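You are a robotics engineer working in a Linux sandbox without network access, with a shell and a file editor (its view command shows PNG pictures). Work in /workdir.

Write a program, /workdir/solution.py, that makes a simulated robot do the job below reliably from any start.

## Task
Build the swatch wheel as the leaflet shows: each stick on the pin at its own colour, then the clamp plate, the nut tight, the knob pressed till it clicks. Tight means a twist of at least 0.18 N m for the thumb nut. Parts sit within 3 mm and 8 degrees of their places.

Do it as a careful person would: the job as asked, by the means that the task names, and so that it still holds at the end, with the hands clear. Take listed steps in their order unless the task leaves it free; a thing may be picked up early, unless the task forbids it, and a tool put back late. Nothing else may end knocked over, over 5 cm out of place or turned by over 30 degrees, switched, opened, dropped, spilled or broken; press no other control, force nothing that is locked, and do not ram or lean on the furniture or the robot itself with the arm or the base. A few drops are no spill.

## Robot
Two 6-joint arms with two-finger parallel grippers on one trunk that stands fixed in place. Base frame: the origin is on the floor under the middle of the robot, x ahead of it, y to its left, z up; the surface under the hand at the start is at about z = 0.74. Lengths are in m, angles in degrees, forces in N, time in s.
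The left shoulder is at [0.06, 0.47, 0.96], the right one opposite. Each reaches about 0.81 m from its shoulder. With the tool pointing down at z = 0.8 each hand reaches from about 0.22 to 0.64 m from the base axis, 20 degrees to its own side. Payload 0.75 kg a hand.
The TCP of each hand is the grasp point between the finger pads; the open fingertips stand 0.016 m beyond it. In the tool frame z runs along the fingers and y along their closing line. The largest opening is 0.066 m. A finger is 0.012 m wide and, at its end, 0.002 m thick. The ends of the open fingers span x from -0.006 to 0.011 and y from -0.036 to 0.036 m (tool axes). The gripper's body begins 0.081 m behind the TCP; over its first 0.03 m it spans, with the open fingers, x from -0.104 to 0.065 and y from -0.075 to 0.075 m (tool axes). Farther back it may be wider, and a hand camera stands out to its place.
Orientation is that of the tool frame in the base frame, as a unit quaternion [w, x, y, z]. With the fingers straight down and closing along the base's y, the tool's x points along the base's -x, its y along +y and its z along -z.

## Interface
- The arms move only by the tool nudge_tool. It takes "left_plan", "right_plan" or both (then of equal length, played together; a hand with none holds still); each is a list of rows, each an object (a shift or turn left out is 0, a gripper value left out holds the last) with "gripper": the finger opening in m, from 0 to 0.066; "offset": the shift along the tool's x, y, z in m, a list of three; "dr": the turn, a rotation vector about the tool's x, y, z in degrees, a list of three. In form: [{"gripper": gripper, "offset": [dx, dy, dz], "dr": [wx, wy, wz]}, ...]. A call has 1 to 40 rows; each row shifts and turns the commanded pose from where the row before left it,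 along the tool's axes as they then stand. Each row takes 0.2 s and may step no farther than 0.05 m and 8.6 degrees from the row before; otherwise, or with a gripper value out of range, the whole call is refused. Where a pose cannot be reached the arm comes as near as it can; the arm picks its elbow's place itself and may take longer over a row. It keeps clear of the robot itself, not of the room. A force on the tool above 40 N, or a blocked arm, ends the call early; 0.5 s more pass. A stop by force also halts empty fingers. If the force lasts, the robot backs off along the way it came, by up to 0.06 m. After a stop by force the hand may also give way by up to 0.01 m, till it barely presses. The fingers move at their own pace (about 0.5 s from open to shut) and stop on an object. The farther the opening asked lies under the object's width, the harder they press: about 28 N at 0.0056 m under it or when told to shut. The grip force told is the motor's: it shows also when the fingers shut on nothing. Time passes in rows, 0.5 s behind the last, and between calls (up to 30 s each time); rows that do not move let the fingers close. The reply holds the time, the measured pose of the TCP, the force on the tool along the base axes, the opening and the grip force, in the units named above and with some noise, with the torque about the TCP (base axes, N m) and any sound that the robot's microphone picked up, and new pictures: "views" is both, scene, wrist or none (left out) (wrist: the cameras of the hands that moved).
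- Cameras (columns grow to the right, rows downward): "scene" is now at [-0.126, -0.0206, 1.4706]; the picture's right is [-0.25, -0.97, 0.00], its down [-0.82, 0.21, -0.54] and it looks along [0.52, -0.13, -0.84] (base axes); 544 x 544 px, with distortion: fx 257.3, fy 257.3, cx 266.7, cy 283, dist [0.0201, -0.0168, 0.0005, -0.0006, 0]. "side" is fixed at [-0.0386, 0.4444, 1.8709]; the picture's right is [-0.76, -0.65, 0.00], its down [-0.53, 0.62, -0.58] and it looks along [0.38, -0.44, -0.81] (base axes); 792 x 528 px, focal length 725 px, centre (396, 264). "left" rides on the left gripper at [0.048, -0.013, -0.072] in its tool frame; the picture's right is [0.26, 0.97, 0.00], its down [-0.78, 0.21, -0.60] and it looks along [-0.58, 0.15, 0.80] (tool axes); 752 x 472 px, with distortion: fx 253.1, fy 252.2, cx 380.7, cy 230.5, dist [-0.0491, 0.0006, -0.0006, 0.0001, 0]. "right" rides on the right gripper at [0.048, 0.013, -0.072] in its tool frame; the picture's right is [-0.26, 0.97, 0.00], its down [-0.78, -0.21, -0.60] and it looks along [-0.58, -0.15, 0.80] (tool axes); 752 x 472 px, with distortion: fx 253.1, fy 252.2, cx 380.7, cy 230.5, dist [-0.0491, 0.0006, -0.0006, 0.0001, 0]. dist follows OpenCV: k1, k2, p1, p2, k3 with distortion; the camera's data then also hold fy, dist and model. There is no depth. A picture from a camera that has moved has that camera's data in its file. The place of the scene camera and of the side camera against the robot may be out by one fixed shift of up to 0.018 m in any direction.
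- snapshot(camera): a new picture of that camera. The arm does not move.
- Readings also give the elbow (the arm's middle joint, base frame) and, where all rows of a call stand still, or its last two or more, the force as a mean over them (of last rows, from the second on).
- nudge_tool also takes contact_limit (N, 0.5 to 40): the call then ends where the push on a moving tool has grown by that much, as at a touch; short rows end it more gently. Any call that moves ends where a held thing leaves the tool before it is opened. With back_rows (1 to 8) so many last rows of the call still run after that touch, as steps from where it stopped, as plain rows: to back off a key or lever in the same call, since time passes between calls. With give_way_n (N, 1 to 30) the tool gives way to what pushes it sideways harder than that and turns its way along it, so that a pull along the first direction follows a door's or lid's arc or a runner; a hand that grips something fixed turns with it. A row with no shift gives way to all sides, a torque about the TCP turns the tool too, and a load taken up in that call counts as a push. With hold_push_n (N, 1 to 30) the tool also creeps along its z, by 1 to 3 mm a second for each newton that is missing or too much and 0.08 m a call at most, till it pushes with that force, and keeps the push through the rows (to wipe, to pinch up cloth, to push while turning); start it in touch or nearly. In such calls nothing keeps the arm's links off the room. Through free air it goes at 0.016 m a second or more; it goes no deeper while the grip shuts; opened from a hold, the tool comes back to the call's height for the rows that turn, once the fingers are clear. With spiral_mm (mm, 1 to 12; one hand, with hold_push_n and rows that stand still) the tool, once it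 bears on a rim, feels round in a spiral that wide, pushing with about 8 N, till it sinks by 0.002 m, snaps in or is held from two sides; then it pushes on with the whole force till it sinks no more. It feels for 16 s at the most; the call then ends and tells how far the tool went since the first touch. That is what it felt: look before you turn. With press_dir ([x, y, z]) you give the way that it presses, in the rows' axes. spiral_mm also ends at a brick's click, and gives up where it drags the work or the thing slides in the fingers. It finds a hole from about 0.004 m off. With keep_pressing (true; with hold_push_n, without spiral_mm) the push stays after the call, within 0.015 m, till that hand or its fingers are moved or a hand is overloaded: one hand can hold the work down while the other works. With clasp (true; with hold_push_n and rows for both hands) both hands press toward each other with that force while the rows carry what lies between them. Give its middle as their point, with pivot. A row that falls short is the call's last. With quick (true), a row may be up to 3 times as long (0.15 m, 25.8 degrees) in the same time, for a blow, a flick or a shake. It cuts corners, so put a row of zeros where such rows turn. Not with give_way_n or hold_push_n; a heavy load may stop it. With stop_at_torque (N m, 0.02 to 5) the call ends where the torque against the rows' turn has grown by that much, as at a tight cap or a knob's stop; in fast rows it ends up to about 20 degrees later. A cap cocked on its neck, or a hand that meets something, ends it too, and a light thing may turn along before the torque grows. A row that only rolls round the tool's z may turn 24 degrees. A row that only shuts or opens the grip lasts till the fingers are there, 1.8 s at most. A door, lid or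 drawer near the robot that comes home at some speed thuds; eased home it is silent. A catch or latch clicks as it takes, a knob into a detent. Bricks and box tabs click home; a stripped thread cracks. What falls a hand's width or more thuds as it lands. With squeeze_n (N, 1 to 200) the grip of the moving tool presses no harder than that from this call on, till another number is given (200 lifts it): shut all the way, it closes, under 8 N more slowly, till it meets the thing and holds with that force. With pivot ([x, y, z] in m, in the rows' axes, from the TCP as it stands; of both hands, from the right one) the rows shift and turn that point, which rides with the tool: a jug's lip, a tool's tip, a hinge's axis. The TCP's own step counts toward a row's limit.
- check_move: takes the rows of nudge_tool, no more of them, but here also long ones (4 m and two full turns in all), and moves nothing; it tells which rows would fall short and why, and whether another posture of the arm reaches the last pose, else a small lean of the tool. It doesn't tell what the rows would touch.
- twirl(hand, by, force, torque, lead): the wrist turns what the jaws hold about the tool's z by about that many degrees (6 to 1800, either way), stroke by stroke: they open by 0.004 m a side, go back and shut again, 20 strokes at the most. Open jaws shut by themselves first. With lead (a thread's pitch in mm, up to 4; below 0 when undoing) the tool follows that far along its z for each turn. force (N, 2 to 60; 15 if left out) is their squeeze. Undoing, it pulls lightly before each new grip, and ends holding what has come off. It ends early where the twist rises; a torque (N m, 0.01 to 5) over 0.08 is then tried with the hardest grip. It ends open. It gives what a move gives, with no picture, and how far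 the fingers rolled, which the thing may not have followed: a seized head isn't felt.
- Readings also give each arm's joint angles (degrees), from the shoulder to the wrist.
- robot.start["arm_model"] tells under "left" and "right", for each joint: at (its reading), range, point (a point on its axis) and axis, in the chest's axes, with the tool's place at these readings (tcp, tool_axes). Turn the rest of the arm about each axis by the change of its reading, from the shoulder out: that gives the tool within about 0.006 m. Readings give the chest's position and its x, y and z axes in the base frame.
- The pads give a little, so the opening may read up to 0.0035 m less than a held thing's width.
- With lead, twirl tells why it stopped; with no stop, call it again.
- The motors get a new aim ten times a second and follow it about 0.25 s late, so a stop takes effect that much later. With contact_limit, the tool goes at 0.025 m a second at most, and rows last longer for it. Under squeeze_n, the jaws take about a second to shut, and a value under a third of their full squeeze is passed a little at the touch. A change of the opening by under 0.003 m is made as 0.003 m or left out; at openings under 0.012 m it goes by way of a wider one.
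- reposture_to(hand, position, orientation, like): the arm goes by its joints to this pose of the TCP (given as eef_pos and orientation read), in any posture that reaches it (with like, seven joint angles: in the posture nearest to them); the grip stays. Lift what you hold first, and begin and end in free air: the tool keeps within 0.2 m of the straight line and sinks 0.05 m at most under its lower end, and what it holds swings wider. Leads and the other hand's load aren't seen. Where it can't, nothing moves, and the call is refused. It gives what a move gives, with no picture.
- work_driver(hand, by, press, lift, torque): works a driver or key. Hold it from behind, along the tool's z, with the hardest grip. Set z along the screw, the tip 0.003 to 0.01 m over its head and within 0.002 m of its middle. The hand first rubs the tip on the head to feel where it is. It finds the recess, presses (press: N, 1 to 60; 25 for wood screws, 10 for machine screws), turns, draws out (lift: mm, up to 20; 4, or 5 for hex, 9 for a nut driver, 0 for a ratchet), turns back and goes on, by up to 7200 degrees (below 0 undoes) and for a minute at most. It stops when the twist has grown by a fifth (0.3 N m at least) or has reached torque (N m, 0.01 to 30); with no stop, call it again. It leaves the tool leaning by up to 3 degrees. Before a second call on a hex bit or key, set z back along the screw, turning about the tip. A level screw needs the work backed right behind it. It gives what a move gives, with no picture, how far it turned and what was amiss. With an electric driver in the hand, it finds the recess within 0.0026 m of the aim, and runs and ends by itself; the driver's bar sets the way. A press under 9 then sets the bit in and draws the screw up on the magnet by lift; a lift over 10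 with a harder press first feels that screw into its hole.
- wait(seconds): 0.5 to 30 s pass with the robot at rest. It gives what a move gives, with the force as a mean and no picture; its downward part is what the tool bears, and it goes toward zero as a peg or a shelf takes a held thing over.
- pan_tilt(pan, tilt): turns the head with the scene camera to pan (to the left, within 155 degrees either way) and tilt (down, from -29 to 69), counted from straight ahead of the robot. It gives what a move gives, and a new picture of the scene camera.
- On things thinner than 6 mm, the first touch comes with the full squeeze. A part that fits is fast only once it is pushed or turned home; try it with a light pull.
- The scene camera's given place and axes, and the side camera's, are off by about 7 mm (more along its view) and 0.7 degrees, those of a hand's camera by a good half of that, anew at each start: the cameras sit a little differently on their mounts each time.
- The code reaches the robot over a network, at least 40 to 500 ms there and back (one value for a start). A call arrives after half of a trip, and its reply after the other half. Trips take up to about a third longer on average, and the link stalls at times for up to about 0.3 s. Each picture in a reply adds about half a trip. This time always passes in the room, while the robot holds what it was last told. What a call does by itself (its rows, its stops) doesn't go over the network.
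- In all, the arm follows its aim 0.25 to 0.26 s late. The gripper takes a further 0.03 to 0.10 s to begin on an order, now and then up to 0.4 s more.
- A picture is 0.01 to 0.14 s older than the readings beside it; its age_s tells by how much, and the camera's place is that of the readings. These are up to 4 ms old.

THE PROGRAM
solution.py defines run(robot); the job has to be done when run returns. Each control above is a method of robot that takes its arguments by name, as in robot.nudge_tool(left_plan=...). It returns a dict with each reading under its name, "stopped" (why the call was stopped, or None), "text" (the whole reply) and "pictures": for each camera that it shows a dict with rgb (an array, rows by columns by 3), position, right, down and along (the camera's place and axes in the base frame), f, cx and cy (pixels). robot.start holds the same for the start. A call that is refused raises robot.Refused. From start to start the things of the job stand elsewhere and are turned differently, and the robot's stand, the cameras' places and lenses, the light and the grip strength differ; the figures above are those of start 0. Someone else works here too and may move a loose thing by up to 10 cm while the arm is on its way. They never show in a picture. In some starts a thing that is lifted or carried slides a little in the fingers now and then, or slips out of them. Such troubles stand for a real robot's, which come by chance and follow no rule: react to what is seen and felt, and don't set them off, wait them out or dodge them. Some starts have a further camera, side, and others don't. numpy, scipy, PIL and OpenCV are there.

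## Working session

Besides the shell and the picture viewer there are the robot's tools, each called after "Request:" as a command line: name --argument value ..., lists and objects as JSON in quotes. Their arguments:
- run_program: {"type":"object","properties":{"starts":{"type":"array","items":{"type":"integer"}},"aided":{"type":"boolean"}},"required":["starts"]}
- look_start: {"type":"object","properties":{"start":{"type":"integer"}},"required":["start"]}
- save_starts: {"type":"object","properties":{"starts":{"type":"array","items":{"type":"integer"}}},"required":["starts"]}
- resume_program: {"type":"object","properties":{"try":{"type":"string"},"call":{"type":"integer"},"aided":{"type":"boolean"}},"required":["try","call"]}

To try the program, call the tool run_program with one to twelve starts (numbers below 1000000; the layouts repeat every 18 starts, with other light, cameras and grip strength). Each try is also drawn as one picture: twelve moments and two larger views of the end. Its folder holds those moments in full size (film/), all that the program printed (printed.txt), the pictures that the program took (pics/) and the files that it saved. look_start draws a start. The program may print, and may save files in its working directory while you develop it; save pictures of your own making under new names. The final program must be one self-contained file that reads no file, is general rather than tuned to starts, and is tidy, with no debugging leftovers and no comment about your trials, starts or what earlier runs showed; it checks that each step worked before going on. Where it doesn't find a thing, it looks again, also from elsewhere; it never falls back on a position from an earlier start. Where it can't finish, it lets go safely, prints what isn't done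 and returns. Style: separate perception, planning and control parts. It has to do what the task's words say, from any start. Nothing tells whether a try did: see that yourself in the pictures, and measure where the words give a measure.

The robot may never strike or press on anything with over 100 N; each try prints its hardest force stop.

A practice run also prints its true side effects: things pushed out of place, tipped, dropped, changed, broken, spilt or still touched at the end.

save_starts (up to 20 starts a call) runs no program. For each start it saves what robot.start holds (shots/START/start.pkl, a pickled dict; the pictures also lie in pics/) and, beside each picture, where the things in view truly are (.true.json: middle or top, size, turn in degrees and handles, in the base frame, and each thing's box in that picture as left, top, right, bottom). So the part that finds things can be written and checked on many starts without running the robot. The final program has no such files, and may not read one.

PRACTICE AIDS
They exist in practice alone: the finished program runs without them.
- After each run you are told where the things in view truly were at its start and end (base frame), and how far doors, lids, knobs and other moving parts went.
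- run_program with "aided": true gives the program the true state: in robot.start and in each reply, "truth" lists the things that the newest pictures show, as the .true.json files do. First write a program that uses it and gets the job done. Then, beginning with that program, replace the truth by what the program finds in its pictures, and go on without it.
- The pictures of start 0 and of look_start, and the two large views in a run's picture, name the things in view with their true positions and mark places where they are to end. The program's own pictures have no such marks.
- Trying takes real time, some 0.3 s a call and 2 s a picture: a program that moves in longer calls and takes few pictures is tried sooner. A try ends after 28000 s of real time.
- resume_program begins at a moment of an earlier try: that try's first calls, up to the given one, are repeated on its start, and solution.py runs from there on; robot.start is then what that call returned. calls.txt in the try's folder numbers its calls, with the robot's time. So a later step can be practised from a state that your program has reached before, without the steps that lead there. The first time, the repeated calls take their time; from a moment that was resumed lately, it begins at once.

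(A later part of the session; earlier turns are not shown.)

Request:
run_program --starts '[126,130,131,132,133,134,135,136,137,138,139,140]' --aided true

```text
start 126: the program ran to its end; ended at 889 s after 625 calls; force stops 0; side effects: none; picture: runs/036_start126/film.png
truly, at the start (base frame, m): swatch wheel base middle [0.546, -0.109, 0.784], turned 180.0 degrees; swatch stick middle [0.495, -0.36, 0.759], turned -180.0 degrees; swatch stick middle [0.509, 0.19, 0.759], turned -180.0 degrees; swatch stick middle [0.495, -0.29, 0.759], turned -180.0 degrees; swatch stick middle [0.509, 0.12, 0.759], turned -180.0 degrees; swatch stick middle [0.495, -0.43, 0.759], turned -180.0 degrees; swatch stick middle [0.508, 0.225, 0.759], turned -180.0 degrees; swatch stick middle [0.495, -0.325, 0.759], turned -180.0 degrees; swatch stick middle [0.509, 0.085, 0.759], turned -180.0 degrees; swatch stick middle [0.495, -0.395, 0.759], turned -180.0 degrees; swatch stick middle [0.509, 0.155, 0.759], turned -180.0 degrees; clamp plate middle [0.628, 0.13, 0.756], turned -112.0 degrees; thumb nut middle [0.62, -0.334, 0.752], turned 38.0 degrees; gem knob middle [0.616, -0.514, 0.752], turned -162.0 degrees; left swatch board middle [0.558, 0.156, 0.748], turned -90.0 degrees; right swatch board middle [0.545, -0.36, 0.748], turned -90.0 degrees
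truly, at the end (base frame, m): swatch wheel base middle [0.312, -0.015, 0.784], turned 180.0 degrees; swatch stick middle [0.312, -0.084, 0.786], turned -92.0 degrees; swatch stick middle [0.271, -0.07, 0.786], turned -127.0 degrees; swatch stick middle [0.246, -0.035, 0.786], turned -162.0 degrees; swatch stick middle [0.246, 0.008, 0.786], turned 161.0 degrees; swatch stick middle [0.271, 0.042, 0.786], turned 125.0 degrees; swatch stick middle [0.313, 0.055, 0.786], turned 89.0 degrees; swatch stick middle [0.353, 0.042, 0.786], turned 54.0 degrees; swatch stick middle [0.378, 0.007, 0.786], turned 18.0 degrees; swatch stick middle [0.378, -0.036, 0.786], turned -18.0 degrees; swatch stick middle [0.353, -0.07, 0.786], turned -54.0 degrees; clamp plate middle [0.312, -0.014, 0.797], turned -136.0 degrees; thumb nut middle [0.313, -0.015, 0.812], turned 43.0 degrees; gem knob middle [0.312, -0.015, 0.833], turned -94.0 degrees; right swatch board middle [0.545, -0.36, 0.748], turned -90.0 degrees; left swatch board middle [0.558, 0.155, 0.748], turned -90.0 degrees
1.8, 4.2] g 0.0 25 tw 0.06
  [618 881] r 2 [314.8  -4.7 862.9] e [ 0.2 -0.3 -0.2  0.1  0.   0.2] q [61 39 69  2 70  1] F [0.4, -0.4, 4.2] g 0.0 26 tw 0.05
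  [619 882] r 2 [315.1  -3.8 862.5] e [ 0.2 -0.2  0.3  0.1 -0.5  0.2] q [61 39 69  2 70  1] F [4.3, 5.7, 13.6] g 0.0 26 tw 0.06
  [620 883] r 2 [315.1  -4.3 861.7] e [ 0.2  0.4  0.   0.1 -0.3  0.2] q [61 39 70  2 69  1] F [4.0, 4.1, 17.1] g 0.0 26 tw -0.02 heard: snap
  [621 884] r 2 [315.1  -4.7 861.9] e [ 0.  -1.5 -0.2  0.  -0.2 -0. ] q [61 39 70  2 69  1] F [-1.8, -2.5, -1.4] g 0.0 26 tw 0.00
  [622 885] r 4 [314.6  -4.2 883.7] e [ 0.  -3.  -0.5 -0.1  0.1  0.3] q [61 37 68  2 73  1] F [0.8, 0.2, -6.8] g 0.0 26 tw 0.04
  [623 886] r 1 [315.3  -4.  887.5] e [-0.1 -2.8 -0.2  0.3 -0.2 -0.2] q [61 37 67  1 73  1] F [1.4, 0.3, -5.1] g 65.8 0 tw 0.00
# recover
  [624 887] r 1 [315.3  -4.  887.5] e [-0.1 -2.8 -0.2  0.3 -0.2 -0.2] q [61 37 67  1 73  1] F [1.4, -0.1, -5.1] g 65.8 0 tw 0.01
  [625 889] r repost [ 351.3 -458.9  899.9] e None q [  1  -6 129   2  54   1] F [9.3, 0.4, -2.0] g 65.8 0 tw -0.01
The swatch wheel is built.
cpu 61

start 130: the program ran to its end; ended at 858 s after 687 calls; force stops 0; side effects: none; picture: runs/036_start130/film.png
truly, at the start (base frame, m): swatch wheel base middle [0.57, -0.015, 0.784], turned -88.0 degrees; swatch stick middle [0.508, -0.256, 0.759], turned -179.0 degrees; swatch stick middle [0.496, 0.295, 0.759], turned 180.0 degrees; swatch stick middle [0.507, -0.186, 0.759], turned -179.0 degrees; swatch stick middle [0.496, 0.225, 0.759], turned 180.0 degrees; swatch stick middle [0.509, -0.326, 0.759], turned -179.0 degrees; swatch stick middle [0.496, 0.33, 0.759], turned 180.0 degrees; swatch stick middle [0.507, -0.221, 0.759], turned -179.0 degrees; swatch stick middle [0.496, 0.19, 0.759], turned 180.0 degrees; swatch stick middle [0.508, -0.291, 0.759], turned -179.0 degrees; swatch stick middle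 [0.496, 0.26, 0.759], turned 180.0 degrees; clamp plate middle [0.627, 0.232, 0.756], turned 88.0 degrees; thumb nut middle [0.62, -0.188, 0.752], turned -152.0 degrees; gem knob middle [0.576, -0.41, 0.752], turned -26.0 degrees; right swatch board middle [0.557, -0.256, 0.748], turned -89.0 degrees; left swatch board middle [0.545, 0.26, 0.748], turned -90.0 degrees
truly, at the end (base frame, m): swatch wheel base middle [0.309, 0.002, 0.784], turned -96.0 degrees; swatch stick middle [0.378, -0.005, 0.786], turned -6.0 degrees; swatch stick middle [0.361, -0.044, 0.786], turned -41.0 degrees; swatch stick middle [0.323, -0.066, 0.786], turned -79.0 degrees; swatch stick middle [0.281, -0.061, 0.786], turned -113.0 degrees; swatch stick middle [0.249, -0.032, 0.786], turned -150.0 degrees; swatch stick middle [0.24, 0.009, 0.786], turned 174.0 degrees; swatch stick middle [0.258, 0.048, 0.786], turned 138.0 degrees; swatch stick middle [0.294, 0.07, 0.786], turned 103.0 degrees; swatch stick middle [0.337, 0.066, 0.786], turned 66.0 degrees; swatch stick middle [0.369, 0.037, 0.786], turned 31.0 degrees; clamp plate middle [0.309, 0.002, 0.797], turned 49.0 degrees; thumb nut middle [0.671, -0.162, 0.749], turned 145.0 degrees; gem knob middle [0.576, -0.41, 0.752], turned -26.0 degrees; left swatch board middle [0.545, 0.26, 0.748], turned -90.0 degrees; right swatch board middle [0.557, -0.256, 0.748], turned -89.0 degrees
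] g 66.0 0 tw 0.04
  [680] picture
    find thumb nut [ 610. -100.  746.] -> [ 659.8 -163.1  748.6] tilt(0.3 0.4) yaw 11.0 s0.65 n35
# take right thumb nut
  [681 850] r repost [ 654.6 -166.6  876.1] e None q [27 54 42  0 55  0] F [3.4, 1.2, 3.1] g 66.0 0 tw -0.01
  [682 852] r 8 [ 653.7 -165.6  808.7] e [ 0.1 -0.5 -0.2  0.2  0.2  0.3] q [27 59 47  0 46  0] F [3.6, 0.1, 3.0] g 66.0 0 tw 0.05
  [683] picture
Stopping: the thumb nut is not where it was
# recover
  [684 853] r 1 [ 653.7 -165.6  808.7] e [ 0.1 -0.5 -0.2  0.2  0.2  0.3] q [27 59 47  0 46  0] F [2.4, 1.5, 4.0] g 66.0 0 tw 0.06
  [685 854] r 4 [ 652.  -164.7  831.1] e [-0.  -3.5 -0.2 -0.1 -0.2  0.1] q [27 57 45  0 50  1] F [-1.0, -0.5, -4.6] g 66.0 0 tw 0.01
  [686 856] r 4 [ 651.9 -164.5  869.1] e [-0.1 -3.7  0.5  0.1 -0.7 -0.1] q [28 56 40  0 57  1] F [-1.7, -0.3, -5.6] g 66.0 0 tw -0.01
  [687 858] r repost [ 352.6 -458.9  901.8] e None q [  3  -5 127   0  55   3] F [8.2, 0.7, -0.5] g 66.0 0 tw -0.02
Not done: the thumb nut is not fitted; the gem knob is not fitted; the nut is not tight; the knob has not clicked
cpu 70

start 131: the program ran to its end; ended at 1003 s after 589 calls; force stops 0; side effects: none; picture: runs/036_start131/film.png
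truly, at the start (base frame, m): swatch wheel base middle [0.574, 0.028, 0.784], turned 126.0 degrees; swatch stick middle [0.495, -0.26, 0.759], turned 180.0 degrees; swatch stick middle [0.499, 0.297, 0.759], turned -177.0 degrees; swatch stick middle [0.495, -0.19, 0.759], turned 180.0 degrees; swatch stick middle [0.503, 0.227, 0.759], turned -177.0 degrees; swatch stick middle [0.495, -0.33, 0.759], turned 180.0 degrees; swatch stick middle [0.497, 0.332, 0.759], turned -177.0 degrees; swatch stick middle [0.495, -0.225, 0.759], turned 180.0 degrees; swatch stick middle [0.505, 0.192, 0.759], turned -177.0 degrees; swatch stick middle [0.495, -0.295, 0.759], turned 180.0 degrees; swatch stick middle [0.501, 0.262, 0.759], turned -177.0 degrees; clamp plate middle [0.605, 0.268, 0.756], turned -87.0 degrees; thumb nut middle [0.6, -0.22, 0.752], turned -90.0 degrees; gem knob middle [0.553, -0.406, 0.752], turned 64.0 degrees; left swatch board middle [0.55, 0.265, 0.748], turned -87.0 degrees
truly, at the end (base frame, m): swatch wheel base middle [0.308, 0.01, 0.784], turned 137.0 degrees; swatch stick middle [0.26, -0.04, 0.786], turned -133.0 degrees; swatch stick middle [0.239, -0.003, 0.786], turned -169.0 degrees; swatch stick middle [0.245, 0.039, 0.786], turned 155.0 degrees; swatch stick middle [0.274, 0.071, 0.786], turned 119.0 degrees; swatch stick middle [0.316, 0.079, 0.786], turned 83.0 degrees; swatch stick middle [0.355, 0.061, 0.786], turned 47.0 degrees; swatch stick middle [0.375, 0.023, 0.786], turned 11.0 degrees; swatch stick middle [0.37, -0.02, 0.786], turned -25.0 degrees; swatch stick middle [0.341, -0.051, 0.786], turned -62.0 degrees; swatch stick middle [0.298, -0.059, 0.786], turned -97.0 degrees; clamp plate middle [0.307, 0.01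, 0.797], turned -132.0 degrees; thumb nut middle [0.308, 0.01, 0.812], turned -87.0 degrees; gem knob middle [0.308, 0.01, 0.833], turned 114.0 degrees; right swatch board middle [0.545, -0.26, 0.748], turned -90.0 degrees; left swatch board middle [0.55, 0.265, 0.748], turned -87.0 degrees
8, 3.8] g 0.0 24 tw 0.06
  [582 992] r 2 [311.3   5.8 864.8] e [ 0.  -0.1 -0.   0.4 -0.3  0.2] q [64 46 56 -5 79  0] F [1.6, 4.6, 9.5] g 0.0 25 tw 0.01
  [583 993] r 2 [311.4   6.3 864.6] e [-0.   0.1  0.2  0.4 -0.6  0.2] q [64 46 57 -5 78  0] F [4.1, 5.9, 15.4] g 0.0 24 tw 0.06
  [584 995] r 2 [311.5   6.3 864.2] e [ 0.1  0.5  0.2  0.2 -0.6  0.2] q [64 46 57 -5 78  0] F [1.1, 0.7, 16.3] g 0.0 23 tw 0.07 heard: snap
  [585 996] r 2 [310.9   6.2 863.6] e [-0.  -1.5 -0.4 -0.  -0.1 -0.2] q [64 46 57 -5 78  1] F [-0.6, 0.2, -1.1] g 0.0 24 tw 0.01
  [586 998] r 4 [310.9   6.1 885.6] e [-0.  -2.9 -0.8  0.3  0.3 -0.4] q [64 45 55 -5 81  0] F [-0.5, 0.0, -4.4] g 0.0 24 tw -0.02
  [587 999] r 1 [310.5   6.9 888. ] e [-0.  -2.9 -0.2 -0.  -0.3  0.3] q [64 45 54 -5 82  0] F [5.2, 13.1, -1.5] g 66.0 0 tw 0.01
# recover
  [588 1000] r 1 [310.5   6.9 888. ] e [-0.  -2.9 -0.2 -0.  -0.3  0.3] q [64 45 54 -5 82  0] F [6.7, 12.7, -1.7] g 66.0 0 tw 0.02
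  [589 1003] r repost [ 352.7 -459.2  901.7] e None q [  7  -2 126  -6  57   8] F [7.3, 1.8, -0.9] g 66.0 0 tw -0.06
The swatch wheel is built.
cpu 51

start 132: the program ran to its end; ended at 1036 s after 747 calls; force stops 0; side effects: none; picture: runs/036_start132/film.png
truly, at the start (base frame, m): swatch wheel base middle [0.572, -0.036, 0.784], turned 63.0 degrees; swatch stick middle [0.495, -0.31, 0.759], turned 180.0 degrees; swatch stick middle [0.49, 0.24, 0.759], turned -160.0 degrees; swatch stick middle [0.495, -0.24, 0.759], turned 180.0 degrees; swatch stick middle [0.514, 0.174, 0.759], turned -160.0 degrees; swatch stick middle [0.495, -0.38, 0.759], turned 180.0 degrees; swatch stick middle [0.478, 0.273, 0.759], turned -160.0 degrees; swatch stick middle [0.495, -0.275, 0.759], turned 180.0 degrees; swatch stick middle [0.526, 0.141, 0.759], turned -160.0 degrees; swatch stick middle [0.495, -0.345, 0.759], turned 180.0 degrees; swatch stick middle [0.502, 0.207, 0.759], turned -160.0 degrees; clamp plate middle [0.6, 0.243, 0.756], turned -70.0 degrees; thumb nut middle [0.6, -0.27, 0.752], turned -90.0 degrees; gem knob middle [0.525, -0.45, 0.752], turned -110.0 degrees; right swatch board middle [0.545, -0.31, 0.748], turned -90.0 degrees; left swatch board middle [0.548, 0.224, 0.748], turned -70.0 degrees
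truly, at the end (base frame, m): swatch wheel base middle [0.296, -0.003, 0.784], turned 38.0 degrees; swatch stick middle [0.254, 0.053, 0.786], turned 128.0 degrees; swatch stick middle [0.294, 0.067, 0.786], turned 92.0 degrees; swatch stick middle [0.335, 0.055, 0.786], turned 56.0 degrees; swatch stick middle [0.361, 0.021, 0.786], turned 20.0 degrees; swatch stick middle [0.363, -0.021, 0.786], turned -16.0 degrees; swatch stick middle [0.339, -0.057, 0.786], turned -52.0 degrees; swatch stick middle [0.298, -0.072, 0.786], turned -88.0 degrees; swatch stick middle [0.257, -0.06, 0.786], turned -124.0 degrees; swatch stick middle [0.231, -0.026, 0.786], turned -160.0 degrees; swatch stick middle [0.23, 0.016, 0.786], turned 164.0 degrees; clamp plate middle [0.296, -0.002, 0.797], turned -116.0 degrees; thumb nut middle [0.296, -0.003, 0.812], turned -89.0 degrees; gem knob middle [0.296, -0.003, 0.833], turned -54.0 degrees; right swatch board middle [0.545, -0.31, 0.748], turned -90.0 degrees; left swatch board middle [0.548, 0.224, 0.748], turned -70.0 degrees
740 1028] r 2 [302.5  -7.8 852.8] e [ 0.2  0.2  0.1 -0.1 -0.5  0.2] q [61 42 66  3 75 -6] F [1.4, 1.5, 14.6] g 22.4 32 tw -0.01 heard: snap
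  [741 1029] r 2 [302.3  -7.7 852.7] e [-0.  -1.6 -0.2  0.  -0.1 -0.1] q [61 42 66  3 76 -5] F [1.3, 2.3, 2.0] g 22.4 32 tw -0.01
  [742 1030] r 1 [302.7  -8.  852.7] e [-0.  -1.6 -0.2  0.1 -0.2 -0.1] q [61 42 66  3 76 -5] F [1.3, 1.3, -1.6] g 32.7 0 tw 0.01
  [743 1032] r 5 [301.7  -8.2 886.7] e [-0.1 -2.5 -1.2  0.   0.5  0.1] q [61 40 64  3 80 -5] F [-0.5, -0.6, -4.8] g 32.7 0 tw 0.03
  [744 1033] r 1 [301.9  -7.8 887.2] e [-0.1 -2.5 -0.9  0.   0.4  0.1] q [61 40 63  3 80 -5] F [-0.5, -0.8, -4.6] g 65.4 0 tw -0.03
  [745] picture
    find_wheel True -> [302.   -7.3 784.4] tilt(0.0 0.0) yaw 127.6 s0.95 n200
    height_on_post gem knob -> 0.04017082721199161
# recover
  [746 1034] r 1 [301.9  -7.8 887.2] e [-0.1 -2.5 -0.9  0.   0.4  0.1] q [61 40 63  3 80 -5] F [-1.6, -0.6, -4.5] g 65.4 0 tw 0.01
  [747 1036] r repost [ 351.6 -459.2  901. ] e None q [ -1  -2 125   3  60  -6] F [8.2, -0.7, -1.0] g 65.4 0 tw 0.01
The swatch wheel is built.
cpu 65

start 133: the program ran to its end; ended at 895 s after 567 calls; force stops 0; side effects: none; picture: runs/036_start133/film.png
truly, at the start (base frame, m): swatch wheel base middle [0.57, -0.005, 0.784], turned 98.0 degrees; swatch stick middle [0.492, -0.319, 0.759], turned 179.0 degrees; swatch stick middle [0.508, 0.241, 0.759], turned -176.0 degrees; swatch stick middle [0.493, -0.249, 0.759], turned 179.0 degrees; swatch stick middle [0.513, 0.171, 0.759], turned -176.0 degrees; swatch stick middle [0.491, -0.389, 0.759], turned 179.0 degrees; swatch stick middle [0.505, 0.276, 0.759], turned -176.0 degrees; swatch stick middle [0.493, -0.284, 0.759], turned 179.0 degrees; swatch stick middle [0.516, 0.137, 0.759], turned -176.0 degrees; swatch stick middle [0.492, -0.354, 0.759], turned 179.0 degrees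; swatch stick middle [0.51, 0.206, 0.759], turned -176.0 degrees; clamp plate middle [0.615, 0.214, 0.756], turned -86.0 degrees; thumb nut middle [0.621, -0.269, 0.752], turned 138.0 degrees; gem knob middle [0.587, -0.477, 0.752], turned 93.0 degrees; right swatch board middle [0.542, -0.32, 0.748], turned -91.0 degrees; left swatch board middle [0.56, 0.21, 0.748], turned -86.0 degrees
truly, at the end (base frame, m): swatch wheel base middle [0.316, 0.001, 0.784], turned 85.0 degrees; swatch stick middle [0.248, 0.008, 0.786], turned 175.0 degrees; swatch stick middle [0.264, 0.046, 0.786], turned 140.0 degrees; swatch stick middle [0.3, 0.069, 0.786], turned 104.0 degrees; swatch stick middle [0.343, 0.065, 0.786], turned 68.0 degrees; swatch stick middle [0.376, 0.038, 0.786], turned 31.0 degrees; swatch stick middle [0.385, -0.004, 0.786], turned -4.0 degrees; swatch stick middle [0.369, -0.043, 0.786], turned -41.0 degrees; swatch stick middle [0.332, -0.066, 0.786], turned -77.0 degrees; swatch stick middle [0.29, -0.062, 0.786], turned -113.0 degrees; swatch stick middle [0.257, -0.034, 0.786], turned -148.0 degrees; clamp plate middle [0.316, 0.001, 0.797], turned -130.0 degrees; thumb nut middle [0.316, 0.002, 0.812], turned 130.0 degrees; gem knob middle [0.316, 0.001, 0.833], turned 152.0 degrees; right swatch board middle [0.542, -0.32, 0.748], turned -91.0 degrees; left swatch board middle [0.56, 0.21, 0.748], turned -86.0 degrees
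.5] g 0.0 21 tw 0.07
  [560 884] r 2 [319.5   1.6 863.4] e [ 0.2 -0.2  0.8  0.1 -0.8  0.3] q [61 45 59 -1 78  0] F [6.3, 10.7, 15.3] g 0.0 21 tw 0.06
  [561 886] r 2 [319.6   2.2 863.1] e [ 0.1  0.1  0.9  0.1 -0.9  0.3] q [61 45 59 -1 77  0] F [5.5, 8.2, 17.8] g 0.0 20 tw 0.05
  [562 887] r 2 [319.6   1.9 862.5] e [ 0.1  0.4  1.   0.1 -1.2  0.3] q [61 44 60 -1 77  0] F [3.1, 6.6, 21.2] g 0.0 20 tw -0.00 heard: snap
  [563 888] r 2 [319.6   1.7 862.5] e [-0.  -1.5 -0.3  0.1 -0.1 -0.1] q [61 44 60 -1 77  0] F [-3.8, -7.8, -1.1] g 0.0 20 tw 0.00
  [564 890] r 4 [319.5   1.8 882.6] e [-0.  -3.4 -0.1  0.1 -0.3 -0.3] q [61 44 57 -1 81  0] F [-0.1, -3.2, -7.7] g 0.0 20 tw -0.00
  [565 891] r 1 [319.2   1.9 882.7] e [-0.  -3.4 -0.2 -0.  -0.2 -0.3] q [61 44 57 -1 81  0] F [-0.8, 0.7, 0.2] g 66.0 0 tw -0.01
# recover
  [566 892] r 1 [319.2   1.9 882.7] e [-0.  -3.4 -0.2 -0.  -0.2 -0.3] q [61 44 57 -1 81  0] F [-1.1, -0.6, 0.0] g 66.0 0 tw -0.04
  [567 895] r repost [ 351.6 -459.3  900.5] e None q [  3  -2 126  -1  58   3] F [9.2, 1.2, -1.8] g 66.0 0 tw -0.02
The swatch wheel is built.
cpu 52

start 134: the program ran to its end; ended at 1024 s after 644 calls; force stops 0; side effects: none; picture: runs/036_start134/film.png
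truly, at the start (base frame, m): swatch wheel base middle [0.572, -0.006, 0.784], turned -98.0 degrees; swatch stick middle [0.517, -0.258, 0.759], turned -175.0 degrees; swatch stick middle [0.496, 0.295, 0.759], turned 180.0 degrees; swatch stick middle [0.51, -0.188, 0.759], turned -175.0 degrees; swatch stick middle [0.496, 0.225, 0.759], turned 180.0 degrees; swatch stick middle [0.523, -0.327, 0.759], turned -175.0 degrees; swatch stick middle [0.496, 0.33, 0.759], turned 180.0 degrees; swatch stick middle [0.514, -0.223, 0.759], turned -175.0 degrees; swatch stick middle [0.496, 0.19, 0.759], turned 180.0 degrees; swatch stick middle [0.52, -0.292, 0.759], turned -175.0 degrees; swatch stick middle [0.496, 0.26, 0.759], turned 180.0 degrees; clamp plate middle [0.61, 0.219, 0.756], turned -176.0 degrees; thumb nut middle [0.589, -0.19, 0.752], turned -163.0 degrees; gem knob middle [0.6, -0.323, 0.758], turned -94.0 degrees; right swatch board middle [0.566, -0.253, 0.748], turned -85.0 degrees
truly, at the end (base frame, m): swatch wheel base middle [0.299, -0.022, 0.784], turned -129.0 degrees; swatch stick middle [0.353, -0.065, 0.786], turned -40.0 degrees; swatch stick middle [0.317, -0.089, 0.786], turned -75.0 degrees; swatch stick middle [0.274, -0.086, 0.786], turned -111.0 degrees; swatch stick middle [0.241, -0.059, 0.786], turned -147.0 degrees; swatch stick middle [0.23, -0.018, 0.786], turned 177.0 degrees; swatch stick middle [0.245, 0.021, 0.786], turned 141.0 degrees; swatch stick middle [0.281, 0.045, 0.786], turned 105.0 degrees; swatch stick middle [0.324, 0.043, 0.786], turned 69.0 degrees; swatch stick middle [0.357, 0.016, 0.786], turned 32.0 degrees; swatch stick middle [0.368, -0.025, 0.786], turned -3.0 degrees; clamp plate middle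 [0.299, -0.022, 0.797], turned 135.0 degrees; thumb nut middle [0.299, -0.022, 0.812], turned -179.0 degrees; gem knob middle [0.299, -0.022, 0.833], turned -43.0 degrees; left swatch board middle [0.545, 0.26, 0.748], turned -90.0 degrees; right swatch board middle [0.566, -0.253, 0.748], turned -85.0 degrees
7] g 0.0 20 tw 0.03
  [637 1014] r 2 [304.4 -18.4 863. ] e [ 0.1 -0.4  0.2  0.3 -0.1  0.2] q [61 38 71  1 73 -1] F [1.0, 1.6, 4.1] g 0.0 20 tw 0.01
  [638 1015] r 2 [304.8 -17.6 862.6] e [ 0.1 -0.1  0.5  0.3 -0.4  0.1] q [61 38 71  1 73 -1] F [4.8, 7.9, 15.1] g 0.0 20 tw 0.02
  [639 1016] r 2 [304.6 -17.8 861.9] e [ 0.1  0.2  0.5  0.4 -0.5  0.1] q [61 38 71  1 72 -1] F [4.2, 6.1, 17.6] g 0.0 20 tw 0.01 heard: snap
  [640 1017] r 2 [304.8 -17.8 861.8] e [ 0.1 -1.5 -0.3  0.   0.   0. ] q [61 38 71  1 72 -1] F [2.5, 5.1, -0.2] g 0.0 20 tw -0.05
  [641 1019] r 4 [304.5 -19.2 884. ] e [ 0.1 -2.9 -0.7  0.1 -0.1  0.1] q [61 37 69  1 76 -1] F [-0.5, -2.2, -5.8] g 0.0 20 tw 0.02
  [642 1020] r 1 [304.1 -18.2 885.8] e [ 0.1 -2.7 -0.7 -0.2  0.   0.1] q [61 36 69  1 76 -1] F [2.9, 5.6, -3.7] g 66.0 0 tw 0.01
# recover
  [643 1021] r 1 [304.1 -18.2 885.8] e [ 0.1 -2.7 -0.7 -0.2  0.   0.1] q [61 36 69  1 76 -1] F [2.5, 6.2, -3.1] g 66.0 0 tw 0.00
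  [644 1023] r repost [ 352.7 -459.5  900.5] e None q [  1  -3 126   1  59   0] F [10.4, 0.5, -0.3] g 66.0 0 tw -0.02
The swatch wheel is built.
cpu 56

start 135: the program ran to its end; ended at 1051 s after 618 calls; force stops 0; side effects: none; picture: runs/036_start135/film.png
truly, at the start (base frame, m): swatch wheel base middle [0.584, -0.099, 0.784], turned 89.0 degrees; swatch stick middle [0.495, -0.36, 0.759], turned -180.0 degrees; swatch stick middle [0.506, 0.216, 0.759], turned 173.0 degrees; swatch stick middle [0.495, -0.29, 0.759], turned -180.0 degrees; swatch stick middle [0.498, 0.147, 0.759], turned 173.0 degrees; swatch stick middle [0.495, -0.43, 0.759], turned -180.0 degrees; swatch stick middle [0.511, 0.251, 0.759], turned 173.0 degrees; swatch stick middle [0.495, -0.325, 0.759], turned -180.0 degrees; swatch stick middle [0.494, 0.112, 0.759], turned 173.0 degrees; swatch stick middle [0.495, -0.395, 0.759], turned -180.0 degrees; swatch stick middle [0.502, 0.182, 0.759], turned 173.0 degrees; clamp plate middle [0.629, 0.152, 0.756], turned 44.0 degrees; thumb nut middle [0.611, -0.276, 0.752], turned 31.0 degrees; gem knob middle [0.553, -0.487, 0.752], turned -131.0 degrees; right swatch board middle [0.545, -0.36, 0.748], turned -90.0 degrees; left swatch board middle [0.552, 0.176, 0.748], turned -97.0 degrees
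truly, at the end (base frame, m): swatch wheel base middle [0.314, -0.006, 0.784], turned 89.0 degrees; swatch stick middle [0.245, -0.005, 0.786], turned 179.0 degrees; swatch stick middle [0.258, 0.035, 0.786], turned 144.0 degrees; swatch stick middle [0.293, 0.06, 0.786], turned 107.0 degrees; swatch stick middle [0.336, 0.059, 0.786], turned 73.0 degrees; swatch stick middle [0.371, 0.035, 0.786], turned 35.0 degrees; swatch stick middle [0.383, -0.007, 0.786], turned 0.0 degrees; swatch stick middle [0.37, -0.047, 0.786], turned -37.0 degrees; swatch stick middle [0.334, -0.072, 0.786], turned -72.0 degrees; swatch stick middle [0.292, -0.072, 0.786], turned -109.0 degrees; swatch stick middle [0.257, -0.046, 0.786], turned -144.0 degrees; clamp plate middle [0.313, -0.006, 0.797], turned 3.0 degrees; thumb nut middle [0.314, -0.006, 0.812], turned 39.0 degrees; gem knob middle [0.314, -0.006, 0.833], turned -72.0 degrees; right swatch board middle [0.545, -0.36, 0.748], turned -90.0 degrees; left swatch board middle [0.552, 0.176, 0.748], turned -97.0 degrees
 [611 1041] r 2 [311.9  -8.8 847.2] e [ 0.1  0.2  0.   0.3 -0.4  0.3] q [61 40 70  0 68 -1] F [1.3, 2.6, 14.5] g 22.6 32 tw 0.04 heard: snap
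  [612 1042] r 2 [312.   -8.9 847.3] e [ 0.  -1.5 -0.4  0.  -0.   0. ] q [61 40 70  0 68 -1] F [-1.9, -2.8, -0.5] g 22.6 33 tw 0.03
  [613 1044] r 1 [312.8  -9.  846.8] e [ 0.1 -1.5 -0.5 -0.   0.2  0.2] q [61 40 70  0 68 -1] F [-0.7, -1.5, -1.3] g 32.5 0 tw -0.02
  [614 1045] r 5 [312.9  -9.6 880.1] e [ 0.1 -2.7 -0.8 -0.   0.2  0.1] q [61 38 67  0 73 -1] F [0.0, -0.2, -6.0] g 32.5 0 tw 0.01
  [615 1047] r 1 [313.4  -8.8 881.6] e [ 0.1 -2.8 -0.5  0.1  0.   0.2] q [61 38 67  0 73 -1] F [1.3, 2.2, -4.5] g 65.4 0 tw 0.02
  [616] picture
    find_wheel True -> [313.   -8.6 783.4] tilt(0.0 0.1) yaw 178.6 s0.95 n197
    height_on_post gem knob -> 0.03931229691585558
# recover
  [617 1048] r 1 [313.4  -8.8 881.6] e [ 0.1 -2.8 -0.5  0.1  0.   0.2] q [61 38 67  0 73 -1] F [1.8, 1.9, -4.7] g 65.4 0 tw -0.01
  [618 1051] r repost [ 351.7 -459.4  900.5] e None q [  2  -4 127   1  56   1] F [8.8, 0.9, -0.2] g 65.4 0 tw 0.05
The swatch wheel is built.
cpu 60

start 136: the program ran to its end; ended at 797 s after 572 calls; force stops 0; side effects: none; picture: runs/036_start136/film.png
truly, at the start (base frame, m): swatch wheel base middle [0.573, 0.079, 0.784], turned -142.0 degrees; swatch stick middle [0.495, -0.21, 0.759], turned -180.0 degrees; swatch stick middle [0.516, 0.36, 0.759], turned 175.0 degrees; swatch stick middle [0.495, -0.14, 0.759], turned -180.0 degrees; swatch stick middle [0.509, 0.291, 0.759], turned 175.0 degrees; swatch stick middle [0.495, -0.28, 0.759], turned -180.0 degrees; swatch stick middle [0.519, 0.395, 0.759], turned 175.0 degrees; swatch stick middle [0.495, -0.175, 0.759], turned -180.0 degrees; swatch stick middle [0.506, 0.256, 0.759], turned 175.0 degrees; swatch stick middle [0.495, -0.245, 0.759], turned -180.0 degrees; swatch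 stick middle [0.512, 0.326, 0.759], turned 175.0 degrees; clamp plate middle [0.617, 0.316, 0.756], turned -95.0 degrees; thumb nut middle [0.576, -0.181, 0.752], turned 100.0 degrees; gem knob middle [0.567, -0.355, 0.752], turned 96.0 degrees; right swatch board middle [0.545, -0.21, 0.748], turned -90.0 degrees; left swatch board middle [0.562, 0.321, 0.748], turned -95.0 degrees
truly, at the end (base frame, m): swatch wheel base middle [0.306, 0.015, 0.784], turned -124.0 degrees; swatch stick middle [0.363, -0.024, 0.786], turned -34.0 degrees; swatch stick middle [0.329, -0.05, 0.786], turned -70.0 degrees; swatch stick middle [0.287, -0.052, 0.786], turned -107.0 degrees; swatch stick middle [0.251, -0.029, 0.786], turned -141.0 degrees; swatch stick middle [0.237, 0.012, 0.786], turned -178.0 degrees; swatch stick middle [0.248, 0.053, 0.786], turned 146.0 degrees; swatch stick middle [0.282, 0.08, 0.786], turned 110.0 degrees; swatch stick middle [0.324, 0.081, 0.786], turned 75.0 degrees; swatch stick middle [0.36, 0.057, 0.786], turned 38.0 degrees; swatch stick middle [0.374, 0.018, 0.786], turned 3.0 degrees; clamp plate middle [0.306, 0.015, 0.797], turned -140.0 degrees; thumb nut middle [0.306, 0.015, 0.812], turned 89.0 degrees; gem knob middle [0.306, 0.015, 0.833], turned 145.0 degrees; left swatch board middle [0.562, 0.321, 0.748], turned -95.0 degrees; right swatch board middle [0.545, -0.21, 0.748], turned -90.0 degrees
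, 1.9, 3.1] g 0.0 24 tw 0.06
  [565 788] r 3 [309.2  18.6 865. ] e [ 0.1 -0.5  0.2  0.1 -0.3  0.2] q [64 47 55 -2 79 -1] F [1.7, 2.8, 4.1] g 0.0 24 tw 0.03
  [566 790] r 2 [309.4  19.1 863.6] e [ 0.1 -0.4  0.5  0.2 -0.7  0.1] q [64 47 55 -2 79 -1] F [4.0, 4.8, 13.2] g 0.0 24 tw 0.02
  [567 790] r 2 [309.7  18.8 862.7] e [ 0.1 -0.1  0.6  0.1 -0.9  0.1] q [64 47 56 -2 79 -1] F [3.7, 5.7, 15.6] g 0.0 24 tw 0.02 heard: snap
  [568 792] r 2 [310.   18.4 863. ] e [-0.  -1.4 -0.4  0.2 -0.   0.1] q [64 46 56 -2 78 -1] F [0.5, 0.8, -0.8] g 0.0 24 tw -0.02
  [569 793] r 4 [309.7  18.9 885.9] e [-0.  -2.7 -0.9  0.1  0.5 -0.1] q [64 45 54 -2 82 -1] F [0.3, 0.6, -5.7] g 0.0 24 tw -0.06
  [570 794] r 1 [310.   18.9 888.3] e [-0.  -2.6 -0.7  0.1  0.3 -0.1] q [64 45 53 -2 82 -1] F [4.7, 10.7, -1.5] g 65.9 0 tw 0.00
# recover
  [571 795] r 1 [310.   18.9 888.3] e [-0.  -2.6 -0.7  0.1  0.3 -0.1] q [64 45 53 -2 82 -1] F [6.0, 11.0, -2.2] g 65.9 0 tw 0.02
  [572 797] r repost [ 351.3 -459.3  899.4] e None q [  4  -3 127  -3  56   3] F [8.6, 0.9, -1.3] g 65.9 0 tw 0.00
The swatch wheel is built.
cpu 54

start 137: the program ran to its end; ended at 1167 s after 724 calls; force stops 0; side effects: none; picture: runs/036_start137/film.png
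truly, at the start (base frame, m): swatch wheel base middle [0.554, -0.09, 0.784], turned -100.0 degrees; swatch stick middle [0.495, -0.36, 0.759], turned 180.0 degrees; swatch stick middle [0.514, 0.198, 0.759], turned 170.0 degrees; swatch stick middle [0.495, -0.29, 0.759], turned 180.0 degrees; swatch stick middle [0.502, 0.129, 0.759], turned 170.0 degrees; swatch stick middle [0.495, -0.43, 0.759], turned 180.0 degrees; swatch stick middle [0.52, 0.233, 0.759], turned 170.0 degrees; swatch stick middle [0.495, -0.325, 0.759], turned 180.0 degrees; swatch stick middle [0.496, 0.095, 0.759], turned 170.0 degrees; swatch stick middle [0.495, -0.395, 0.759], turned 180.0 degrees; swatch stick middle [0.508, 0.164, 0.759], turned 170.0 degrees; clamp plate middle [0.611, 0.146, 0.756], turned -100.0 degrees; thumb nut middle [0.601, -0.299, 0.752], turned -127.0 degrees; gem knob middle [0.611, -0.5, 0.752], turned -144.0 degrees; right swatch board middle [0.545, -0.36, 0.748], turned -90.0 degrees; left swatch board middle [0.557, 0.155, 0.748], turned -100.0 degrees
truly, at the end (base frame, m): swatch wheel base middle [0.313, -0.029, 0.784], turned -97.0 degrees; swatch stick middle [0.382, -0.037, 0.786], turned -7.0 degrees; swatch stick middle [0.364, -0.076, 0.786], turned -43.0 degrees; swatch stick middle [0.326, -0.097, 0.786], turned -79.0 degrees; swatch stick middle [0.284, -0.092, 0.786], turned -114.0 degrees; swatch stick middle [0.252, -0.063, 0.786], turned -151.0 degrees; swatch stick middle [0.244, -0.021, 0.786], turned 174.0 degrees; swatch stick middle [0.262, 0.018, 0.786], turned 137.0 degrees; swatch stick middle [0.3, 0.039, 0.786], turned 101.0 degrees; swatch stick middle [0.343, 0.034, 0.786], turned 65.0 degrees; swatch stick middle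 [0.373, 0.004, 0.786], turned 29.0 degrees; clamp plate middle [0.313, -0.029, 0.797], turned -137.0 degrees; thumb nut middle [0.313, -0.029, 0.812], turned -143.0 degrees; gem knob middle [0.313, -0.029, 0.833], turned -80.0 degrees; right swatch board middle [0.545, -0.36, 0.748], turned -90.0 degrees; left swatch board middle [0.557, 0.155, 0.748], turned -100.0 degrees
] g 0.0 24 tw 0.03
  [717 1157] r 2 [317.5 -23.  863.2] e [ 0.2 -0.1  0.3  0.1 -0.5  0.3] q [61 38 71 -3 70  4] F [5.0, 7.0, 12.2] g 0.0 24 tw 0.02
  [718 1158] r 2 [317.6 -22.7 863.2] e [ 0.2  0.2  0.4  0.  -0.7  0.2] q [61 38 72 -3 70  4] F [4.4, 4.4, 16.4] g 0.0 24 tw 0.03
  [719 1159] r 2 [317.5 -23.1 862.2] e [ 0.2  0.6  0.3  0.1 -0.6  0.1] q [61 38 72 -3 69  4] F [4.7, 3.5, 18.3] g 0.0 24 tw 0.02 heard: snap
  [720 1160] r 2 [316.6 -22.5 862.3] e [-0.2 -1.5 -0.3  0.3 -0.1 -0.2] q [61 38 72 -3 69  4] F [3.3, 6.4, -0.6] g 0.0 25 tw 0.02
  [721 1162] r 4 [316.  -24.6 886.3] e [-0.2 -2.2 -1.6  0.3  0.6 -0.4] q [61 36 71 -3 73  4] F [-1.7, -1.4, -6.1] g 0.0 24 tw 0.00
  [722 1163] r 1 [315.9 -24.3 887. ] e [-0.2 -2.2 -1.6  0.3  0.7 -0.4] q [61 36 71 -3 73  4] F [1.0, 2.1, -4.0] g 65.8 0 tw -0.01
# recover
  [723 1164] r 1 [316.  -24.3 887. ] e [-0.2 -2.2 -1.5  0.3  0.6 -0.4] q [61 36 71 -3 73  4] F [1.0, 2.2, -3.9] g 65.8 0 tw -0.01
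  [724 1166] r repost [ 352.1 -459.5  901.7] e None q [  4  -4 127  -4  56   8] F [8.2, 0.7, -0.7] g 65.8 0 tw -0.01
The swatch wheel is built.
cpu 69

start 138: the program ran to its end; ended at 924 s after 614 calls; force stops 0; side effects: none; picture: runs/036_start138/film.png
truly, at the start (base frame, m): swatch wheel base middle [0.57, -0.039, 0.784], turned 162.0 degrees; swatch stick middle [0.506, -0.27, 0.759], turned -179.0 degrees; swatch stick middle [0.495, 0.293, 0.759], turned -177.0 degrees; swatch stick middle [0.504, -0.2, 0.759], turned -179.0 degrees; swatch stick middle [0.499, 0.223, 0.759], turned -177.0 degrees; swatch stick middle [0.507, -0.34, 0.759], turned -179.0 degrees; swatch stick middle [0.493, 0.328, 0.759], turned -177.0 degrees; swatch stick middle [0.505, -0.235, 0.759], turned -179.0 degrees; swatch stick middle [0.501, 0.188, 0.759], turned -177.0 degrees; swatch stick middle [0.506, -0.305, 0.759], turned -179.0 degrees; swatch stick middle [0.497, 0.258, 0.759], turned -177.0 degrees; clamp plate middle [0.613, 0.29, 0.756], turned 98.0 degrees; thumb nut middle [0.614, -0.207, 0.752], turned 21.0 degrees; gem knob middle [0.578, -0.276, 0.758], turned 7.0 degrees; right swatch board middle [0.555, -0.269, 0.748], turned -89.0 degrees; left swatch board middle [0.546, 0.261, 0.748], turned -87.0 degrees
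truly, at the end (base frame, m): swatch wheel base middle [0.324, -0.012, 0.784], turned 131.0 degrees; swatch stick middle [0.271, -0.057, 0.786], turned -140.0 degrees; swatch stick middle [0.254, -0.018, 0.786], turned -175.0 degrees; swatch stick middle [0.264, 0.024, 0.786], turned 149.0 degrees; swatch stick middle [0.297, 0.052, 0.786], turned 112.0 degrees; swatch stick middle [0.34, 0.056, 0.786], turned 75.0 degrees; swatch stick middle [0.376, 0.033, 0.786], turned 41.0 degrees; swatch stick middle [0.392, -0.006, 0.786], turned 5.0 degrees; swatch stick middle [0.382, -0.048, 0.786], turned -31.0 degrees; swatch stick middle [0.35, -0.076, 0.786], turned -68.0 degrees; swatch stick middle [0.307, -0.08, 0.786], turned -103.0 degrees; clamp plate middle [0.323, -0.012, 0.797], turned 49.0 degrees; thumb nut middle [0.324, -0.012, 0.812], turned 2.0 degrees; gem knob middle [0.324, -0.012, 0.833], turned 51.0 degrees; right swatch board middle [0.555, -0.269, 0.748], turned -89.0 degrees; left swatch board middle [0.546, 0.261, 0.748], turned -87.0 degrees
 3.2, 4.4] g 0.0 23 tw 0.04
  [607 914] r 2 [324.8  -4.1 863.8] e [ 0.1  0.  -0.4  0.2  0.1  0.3] q [61 41 66 -1 72  0] F [1.2, 0.8, 6.1] g 0.0 23 tw 0.03
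  [608 915] r 2 [325.1  -3.6 863.7] e [ 0.1  0.4 -0.3  0.2 -0.2  0.3] q [61 41 66 -1 72  0] F [3.5, 6.0, 14.2] g 0.0 23 tw 0.05
  [609 916] r 2 [325.2  -3.3 863. ] e [ 0.1  0.6 -0.1  0.  -0.4  0.4] q [61 41 66 -1 71  0] F [3.5, 5.2, 18.6] g 0.0 23 tw -0.03 heard: snap
  [610 917] r 2 [324.8  -3.5 863.1] e [-0.  -1.4 -0.3  0.  -0.2 -0.1] q [61 41 66 -1 72  0] F [-4.3, -7.3, -1.8] g 0.0 22 tw 0.01
  [611 919] r 4 [324.9  -4.1 885.5] e [-0.  -2.7 -1.1  0.1  0.5 -0.1] q [61 40 64 -1 75  0] F [-2.4, -2.4, -6.2] g 0.0 23 tw -0.00
  [612 920] r 1 [325.   -4.  885.9] e [-0.  -2.7 -1.   0.1  0.5 -0.1] q [61 40 64 -1 75  0] F [1.9, 3.2, -4.9] g 66.0 0 tw 0.02
# recover
  [613 921] r 1 [325.   -4.  885.9] e [-0.  -2.7 -1.   0.1  0.5 -0.1] q [61 40 64 -1 75  0] F [2.8, 3.5, -4.3] g 66.0 0 tw 0.01
  [614 924] r repost [ 352.5 -460.   901.6] e None q [  2  -5 128  -1  55   2] F [9.3, 1.5, 0.1] g 66.0 0 tw 0.04
The swatch wheel is built.
cpu 53

start 139: the program ran to its end; ended at 825 s after 574 calls; force stops 0; side effects: none; picture: runs/036_start139/film.png
truly, at the start (base frame, m): swatch wheel base middle [0.577, -0.063, 0.784], turned -27.0 degrees; swatch stick middle [0.495, -0.31, 0.759], turned -180.0 degrees; swatch stick middle [0.496, 0.245, 0.759], turned -180.0 degrees; swatch stick middle [0.495, -0.24, 0.759], turned -180.0 degrees; swatch stick middle [0.496, 0.175, 0.759], turned -180.0 degrees; swatch stick middle [0.495, -0.38, 0.759], turned -180.0 degrees; swatch stick middle [0.496, 0.28, 0.759], turned -180.0 degrees; swatch stick middle [0.495, -0.275, 0.759], turned -180.0 degrees; swatch stick middle [0.496, 0.14, 0.759], turned -180.0 degrees; swatch stick middle [0.495, -0.345, 0.759], turned -180.0 degrees; swatch stick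 middle [0.496, 0.21, 0.759], turned -180.0 degrees; clamp plate middle [0.616, 0.164, 0.756], turned -31.0 degrees; thumb nut middle [0.588, -0.294, 0.752], turned -175.0 degrees; gem knob middle [0.57, -0.38, 0.758], turned 77.0 degrees; right swatch board middle [0.545, -0.31, 0.748], turned -90.0 degrees; left swatch board middle [0.545, 0.21, 0.748], turned -90.0 degrees
truly, at the end (base frame, m): swatch wheel base middle [0.303, -0.004, 0.784], turned -63.0 degrees; swatch stick middle [0.365, 0.028, 0.786], turned 27.0 degrees; swatch stick middle [0.372, -0.014, 0.786], turned -9.0 degrees; swatch stick middle [0.353, -0.053, 0.786], turned -45.0 degrees; swatch stick middle [0.314, -0.073, 0.786], turned -81.0 degrees; swatch stick middle [0.272, -0.066, 0.786], turned -118.0 degrees; swatch stick middle [0.241, -0.036, 0.786], turned -153.0 degrees; swatch stick middle [0.235, 0.007, 0.786], turned 171.0 degrees; swatch stick middle [0.254, 0.045, 0.786], turned 135.0 degrees; swatch stick middle [0.292, 0.064, 0.786], turned 99.0 degrees; swatch stick middle [0.334, 0.058, 0.786], turned 63.0 degrees; clamp plate middle [0.303, -0.004, 0.797], turned -79.0 degrees; thumb nut middle [0.303, -0.004, 0.812], turned 179.0 degrees; gem knob middle [0.303, -0.004, 0.833], turned 132.0 degrees; right swatch board middle [0.545, -0.31, 0.748], turned -90.0 degrees; left swatch board middle [0.545, 0.21, 0.748], turned -90.0 degrees
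, 2.9, 3.4] g 0.0 24 tw 0.04
  [567 817] r 2 [308.7  -1.  865.8] e [ 0.3 -0.5  0.4 -0.  -0.5  0.6] q [62 42 64  0 76  0] F [2.3, 3.7, 3.8] g 0.0 23 tw 0.02
  [568 818] r 2 [308.   -0.6 863.7] e [ 0.2 -0.4  0.3  0.  -0.3  0.5] q [62 42 64  0 75  0] F [0.6, 2.2, 3.5] g 0.0 24 tw 0.04
  [569 819] r 2 [307.9  -0.2 862.5] e [ 0.2 -0.2  0.4  0.  -0.5  0.4] q [62 42 65  0 75  0] F [5.1, 6.7, 14.0] g 0.0 23 tw 0.01 heard: snap
  [570 820] r 2 [307.9  -0.2 862.5] e [ 0.  -1.5 -0.3 -0.  -0.   0.1] q [62 42 65  0 75  0] F [-1.2, -2.2, 4.1] g 0.0 23 tw 0.00
  [571 821] r 4 [307.6  -0.2 886.1] e [ 0.1 -2.8 -0.6 -0.2  0.1  0.1] q [62 40 62  1 78  0] F [-0.8, -2.4, -6.1] g 0.0 24 tw -0.01
  [572 822] r 1 [308.   -0.5 886.1] e [ 0.  -2.8 -0.6  0.1  0.   0.1] q [62 40 62  0 79  0] F [0.6, 0.9, -5.0] g 66.1 0 tw 0.01
# recover
  [573 823] r 1 [308.   -0.5 886.1] e [ 0.  -2.8 -0.6  0.1  0.   0.1] q [62 40 62  0 79  0] F [0.8, 1.6, -5.4] g 66.1 0 tw -0.02
  [574 825] r repost [ 351.3 -459.3  900. ] e None q [  1  -4 127   1  57   2] F [9.2, 0.6, -0.8] g 66.1 0 tw 0.03
The swatch wheel is built.
cpu 57

start 140: the program ran to its end; ended at 975 s after 668 calls; force stops 0; side effects: none; picture: runs/036_start140/film.png
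truly, at the start (base frame, m): swatch wheel base middle [0.582, 0.059, 0.784], turned -25.0 degrees; swatch stick middle [0.495, -0.16, 0.759], turned 180.0 degrees; swatch stick middle [0.509, 0.403, 0.759], turned -173.0 degrees; swatch stick middle [0.495, -0.09, 0.759], turned 180.0 degrees; swatch stick middle [0.518, 0.333, 0.759], turned -173.0 degrees; swatch stick middle [0.495, -0.23, 0.759], turned 180.0 degrees; swatch stick middle [0.505, 0.438, 0.759], turned -173.0 degrees; swatch stick middle [0.495, -0.125, 0.759], turned 180.0 degrees; swatch stick middle [0.522, 0.299, 0.759], turned -173.0 degrees; swatch stick middle [0.495, -0.195, 0.759], turned 180.0 degrees; swatch stick middle [0.513, 0.368, 0.759], turned -173.0 degrees; clamp plate middle [0.627, 0.385, 0.756], turned -27.0 degrees; thumb nut middle [0.573, -0.105, 0.752], turned -14.0 degrees; gem knob middle [0.627, -0.295, 0.752], turned 3.0 degrees; right swatch board middle [0.545, -0.16, 0.748], turned -90.0 degrees
truly, at the end (base frame, m): swatch wheel base middle [0.314, 0.003, 0.784], turned -35.0 degrees; swatch stick middle [0.354, 0.061, 0.786], turned 54.0 degrees; swatch stick middle [0.379, 0.026, 0.786], turned 20.0 degrees; swatch stick middle [0.38, -0.017, 0.786], turned -17.0 degrees; swatch stick middle [0.356, -0.052, 0.786], turned -52.0 degrees; swatch stick middle [0.315, -0.066, 0.786], turned -90.0 degrees; swatch stick middle [0.274, -0.054, 0.786], turned -124.0 degrees; swatch stick middle [0.249, -0.019, 0.786], turned -161.0 degrees; swatch stick middle [0.248, 0.024, 0.786], turned 163.0 degrees; swatch stick middle [0.271, 0.059, 0.786], turned 127.0 degrees; swatch stick middle [0.312, 0.073, 0.786], turned 92.0 degrees; clamp plate middle [0.313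, 0.003, 0.797], turned -90.0 degrees; thumb nut middle [0.314, 0.003, 0.812], turned -45.0 degrees; gem knob middle [0.314, 0.003, 0.833], turned 45.0 degrees; left swatch board middle [0.563, 0.374, 0.748], turned -83.0 degrees; right swatch board middle [0.545, -0.16, 0.748], turned -90.0 degrees
 10.6] g 0.0 19 tw -0.01
  [661 966] r 2 [316.2   9.8 864.5] e [ 0.1  0.4  0.1  0.2 -0.5  0.2] q [60 42 63  6 74  0] F [4.3, 5.4, 15.7] g 0.0 20 tw 0.02
  [662 967] r 2 [316.4  10.5 864.5] e [ 0.1  0.8  0.2  0.2 -0.4  0. ] q [60 42 63  6 74  0] F [4.4, 5.6, 19.0] g 0.0 19 tw 0.02
  [663 968] r 2 [316.1  10.8 864. ] e [ 0.   0.9  0.6  0.2 -0.8 -0.1] q [60 42 64  6 73  0] F [-0.8, -2.7, 20.2] g 0.0 20 tw 0.04 heard: snap
  [664 969] r 2 [316.1  10.4 864.2] e [ 0.1 -1.4 -0.4 -0.1 -0.1  0.1] q [60 42 64  6 73  0] F [-3.3, -2.8, -1.4] g 0.0 20 tw 0.00
  [665 970] r 4 [316.3   9.1 885.3] e [ 0.1 -2.8 -1.1  0.   0.5  0.3] q [60 41 62  6 77  0] F [-0.2, -1.8, -6.3] g 0.0 20 tw -0.02
  [666 972] r 1 [316.3   9.3 886.7] e [ 0.1 -2.6 -1.1 -0.   0.5  0.3] q [60 40 62  6 77  0] F [3.8, 5.1, -3.9] g 66.1 0 tw 0.01
# recover
  [667 972] r 1 [316.3   9.3 886.7] e [ 0.1 -2.6 -1.1 -0.   0.5  0.3] q [60 40 62  6 77  0] F [3.0, 4.6, -4.6] g 66.1 0 tw 0.04
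  [668 975] r repost [ 352.2 -458.8  901.4] e None q [ -3  -5 128   7  56  -3] F [10.8, 0.3, 0.2] g 66.1 0 tw 0.05
The swatch wheel is built.
cpu 61
```

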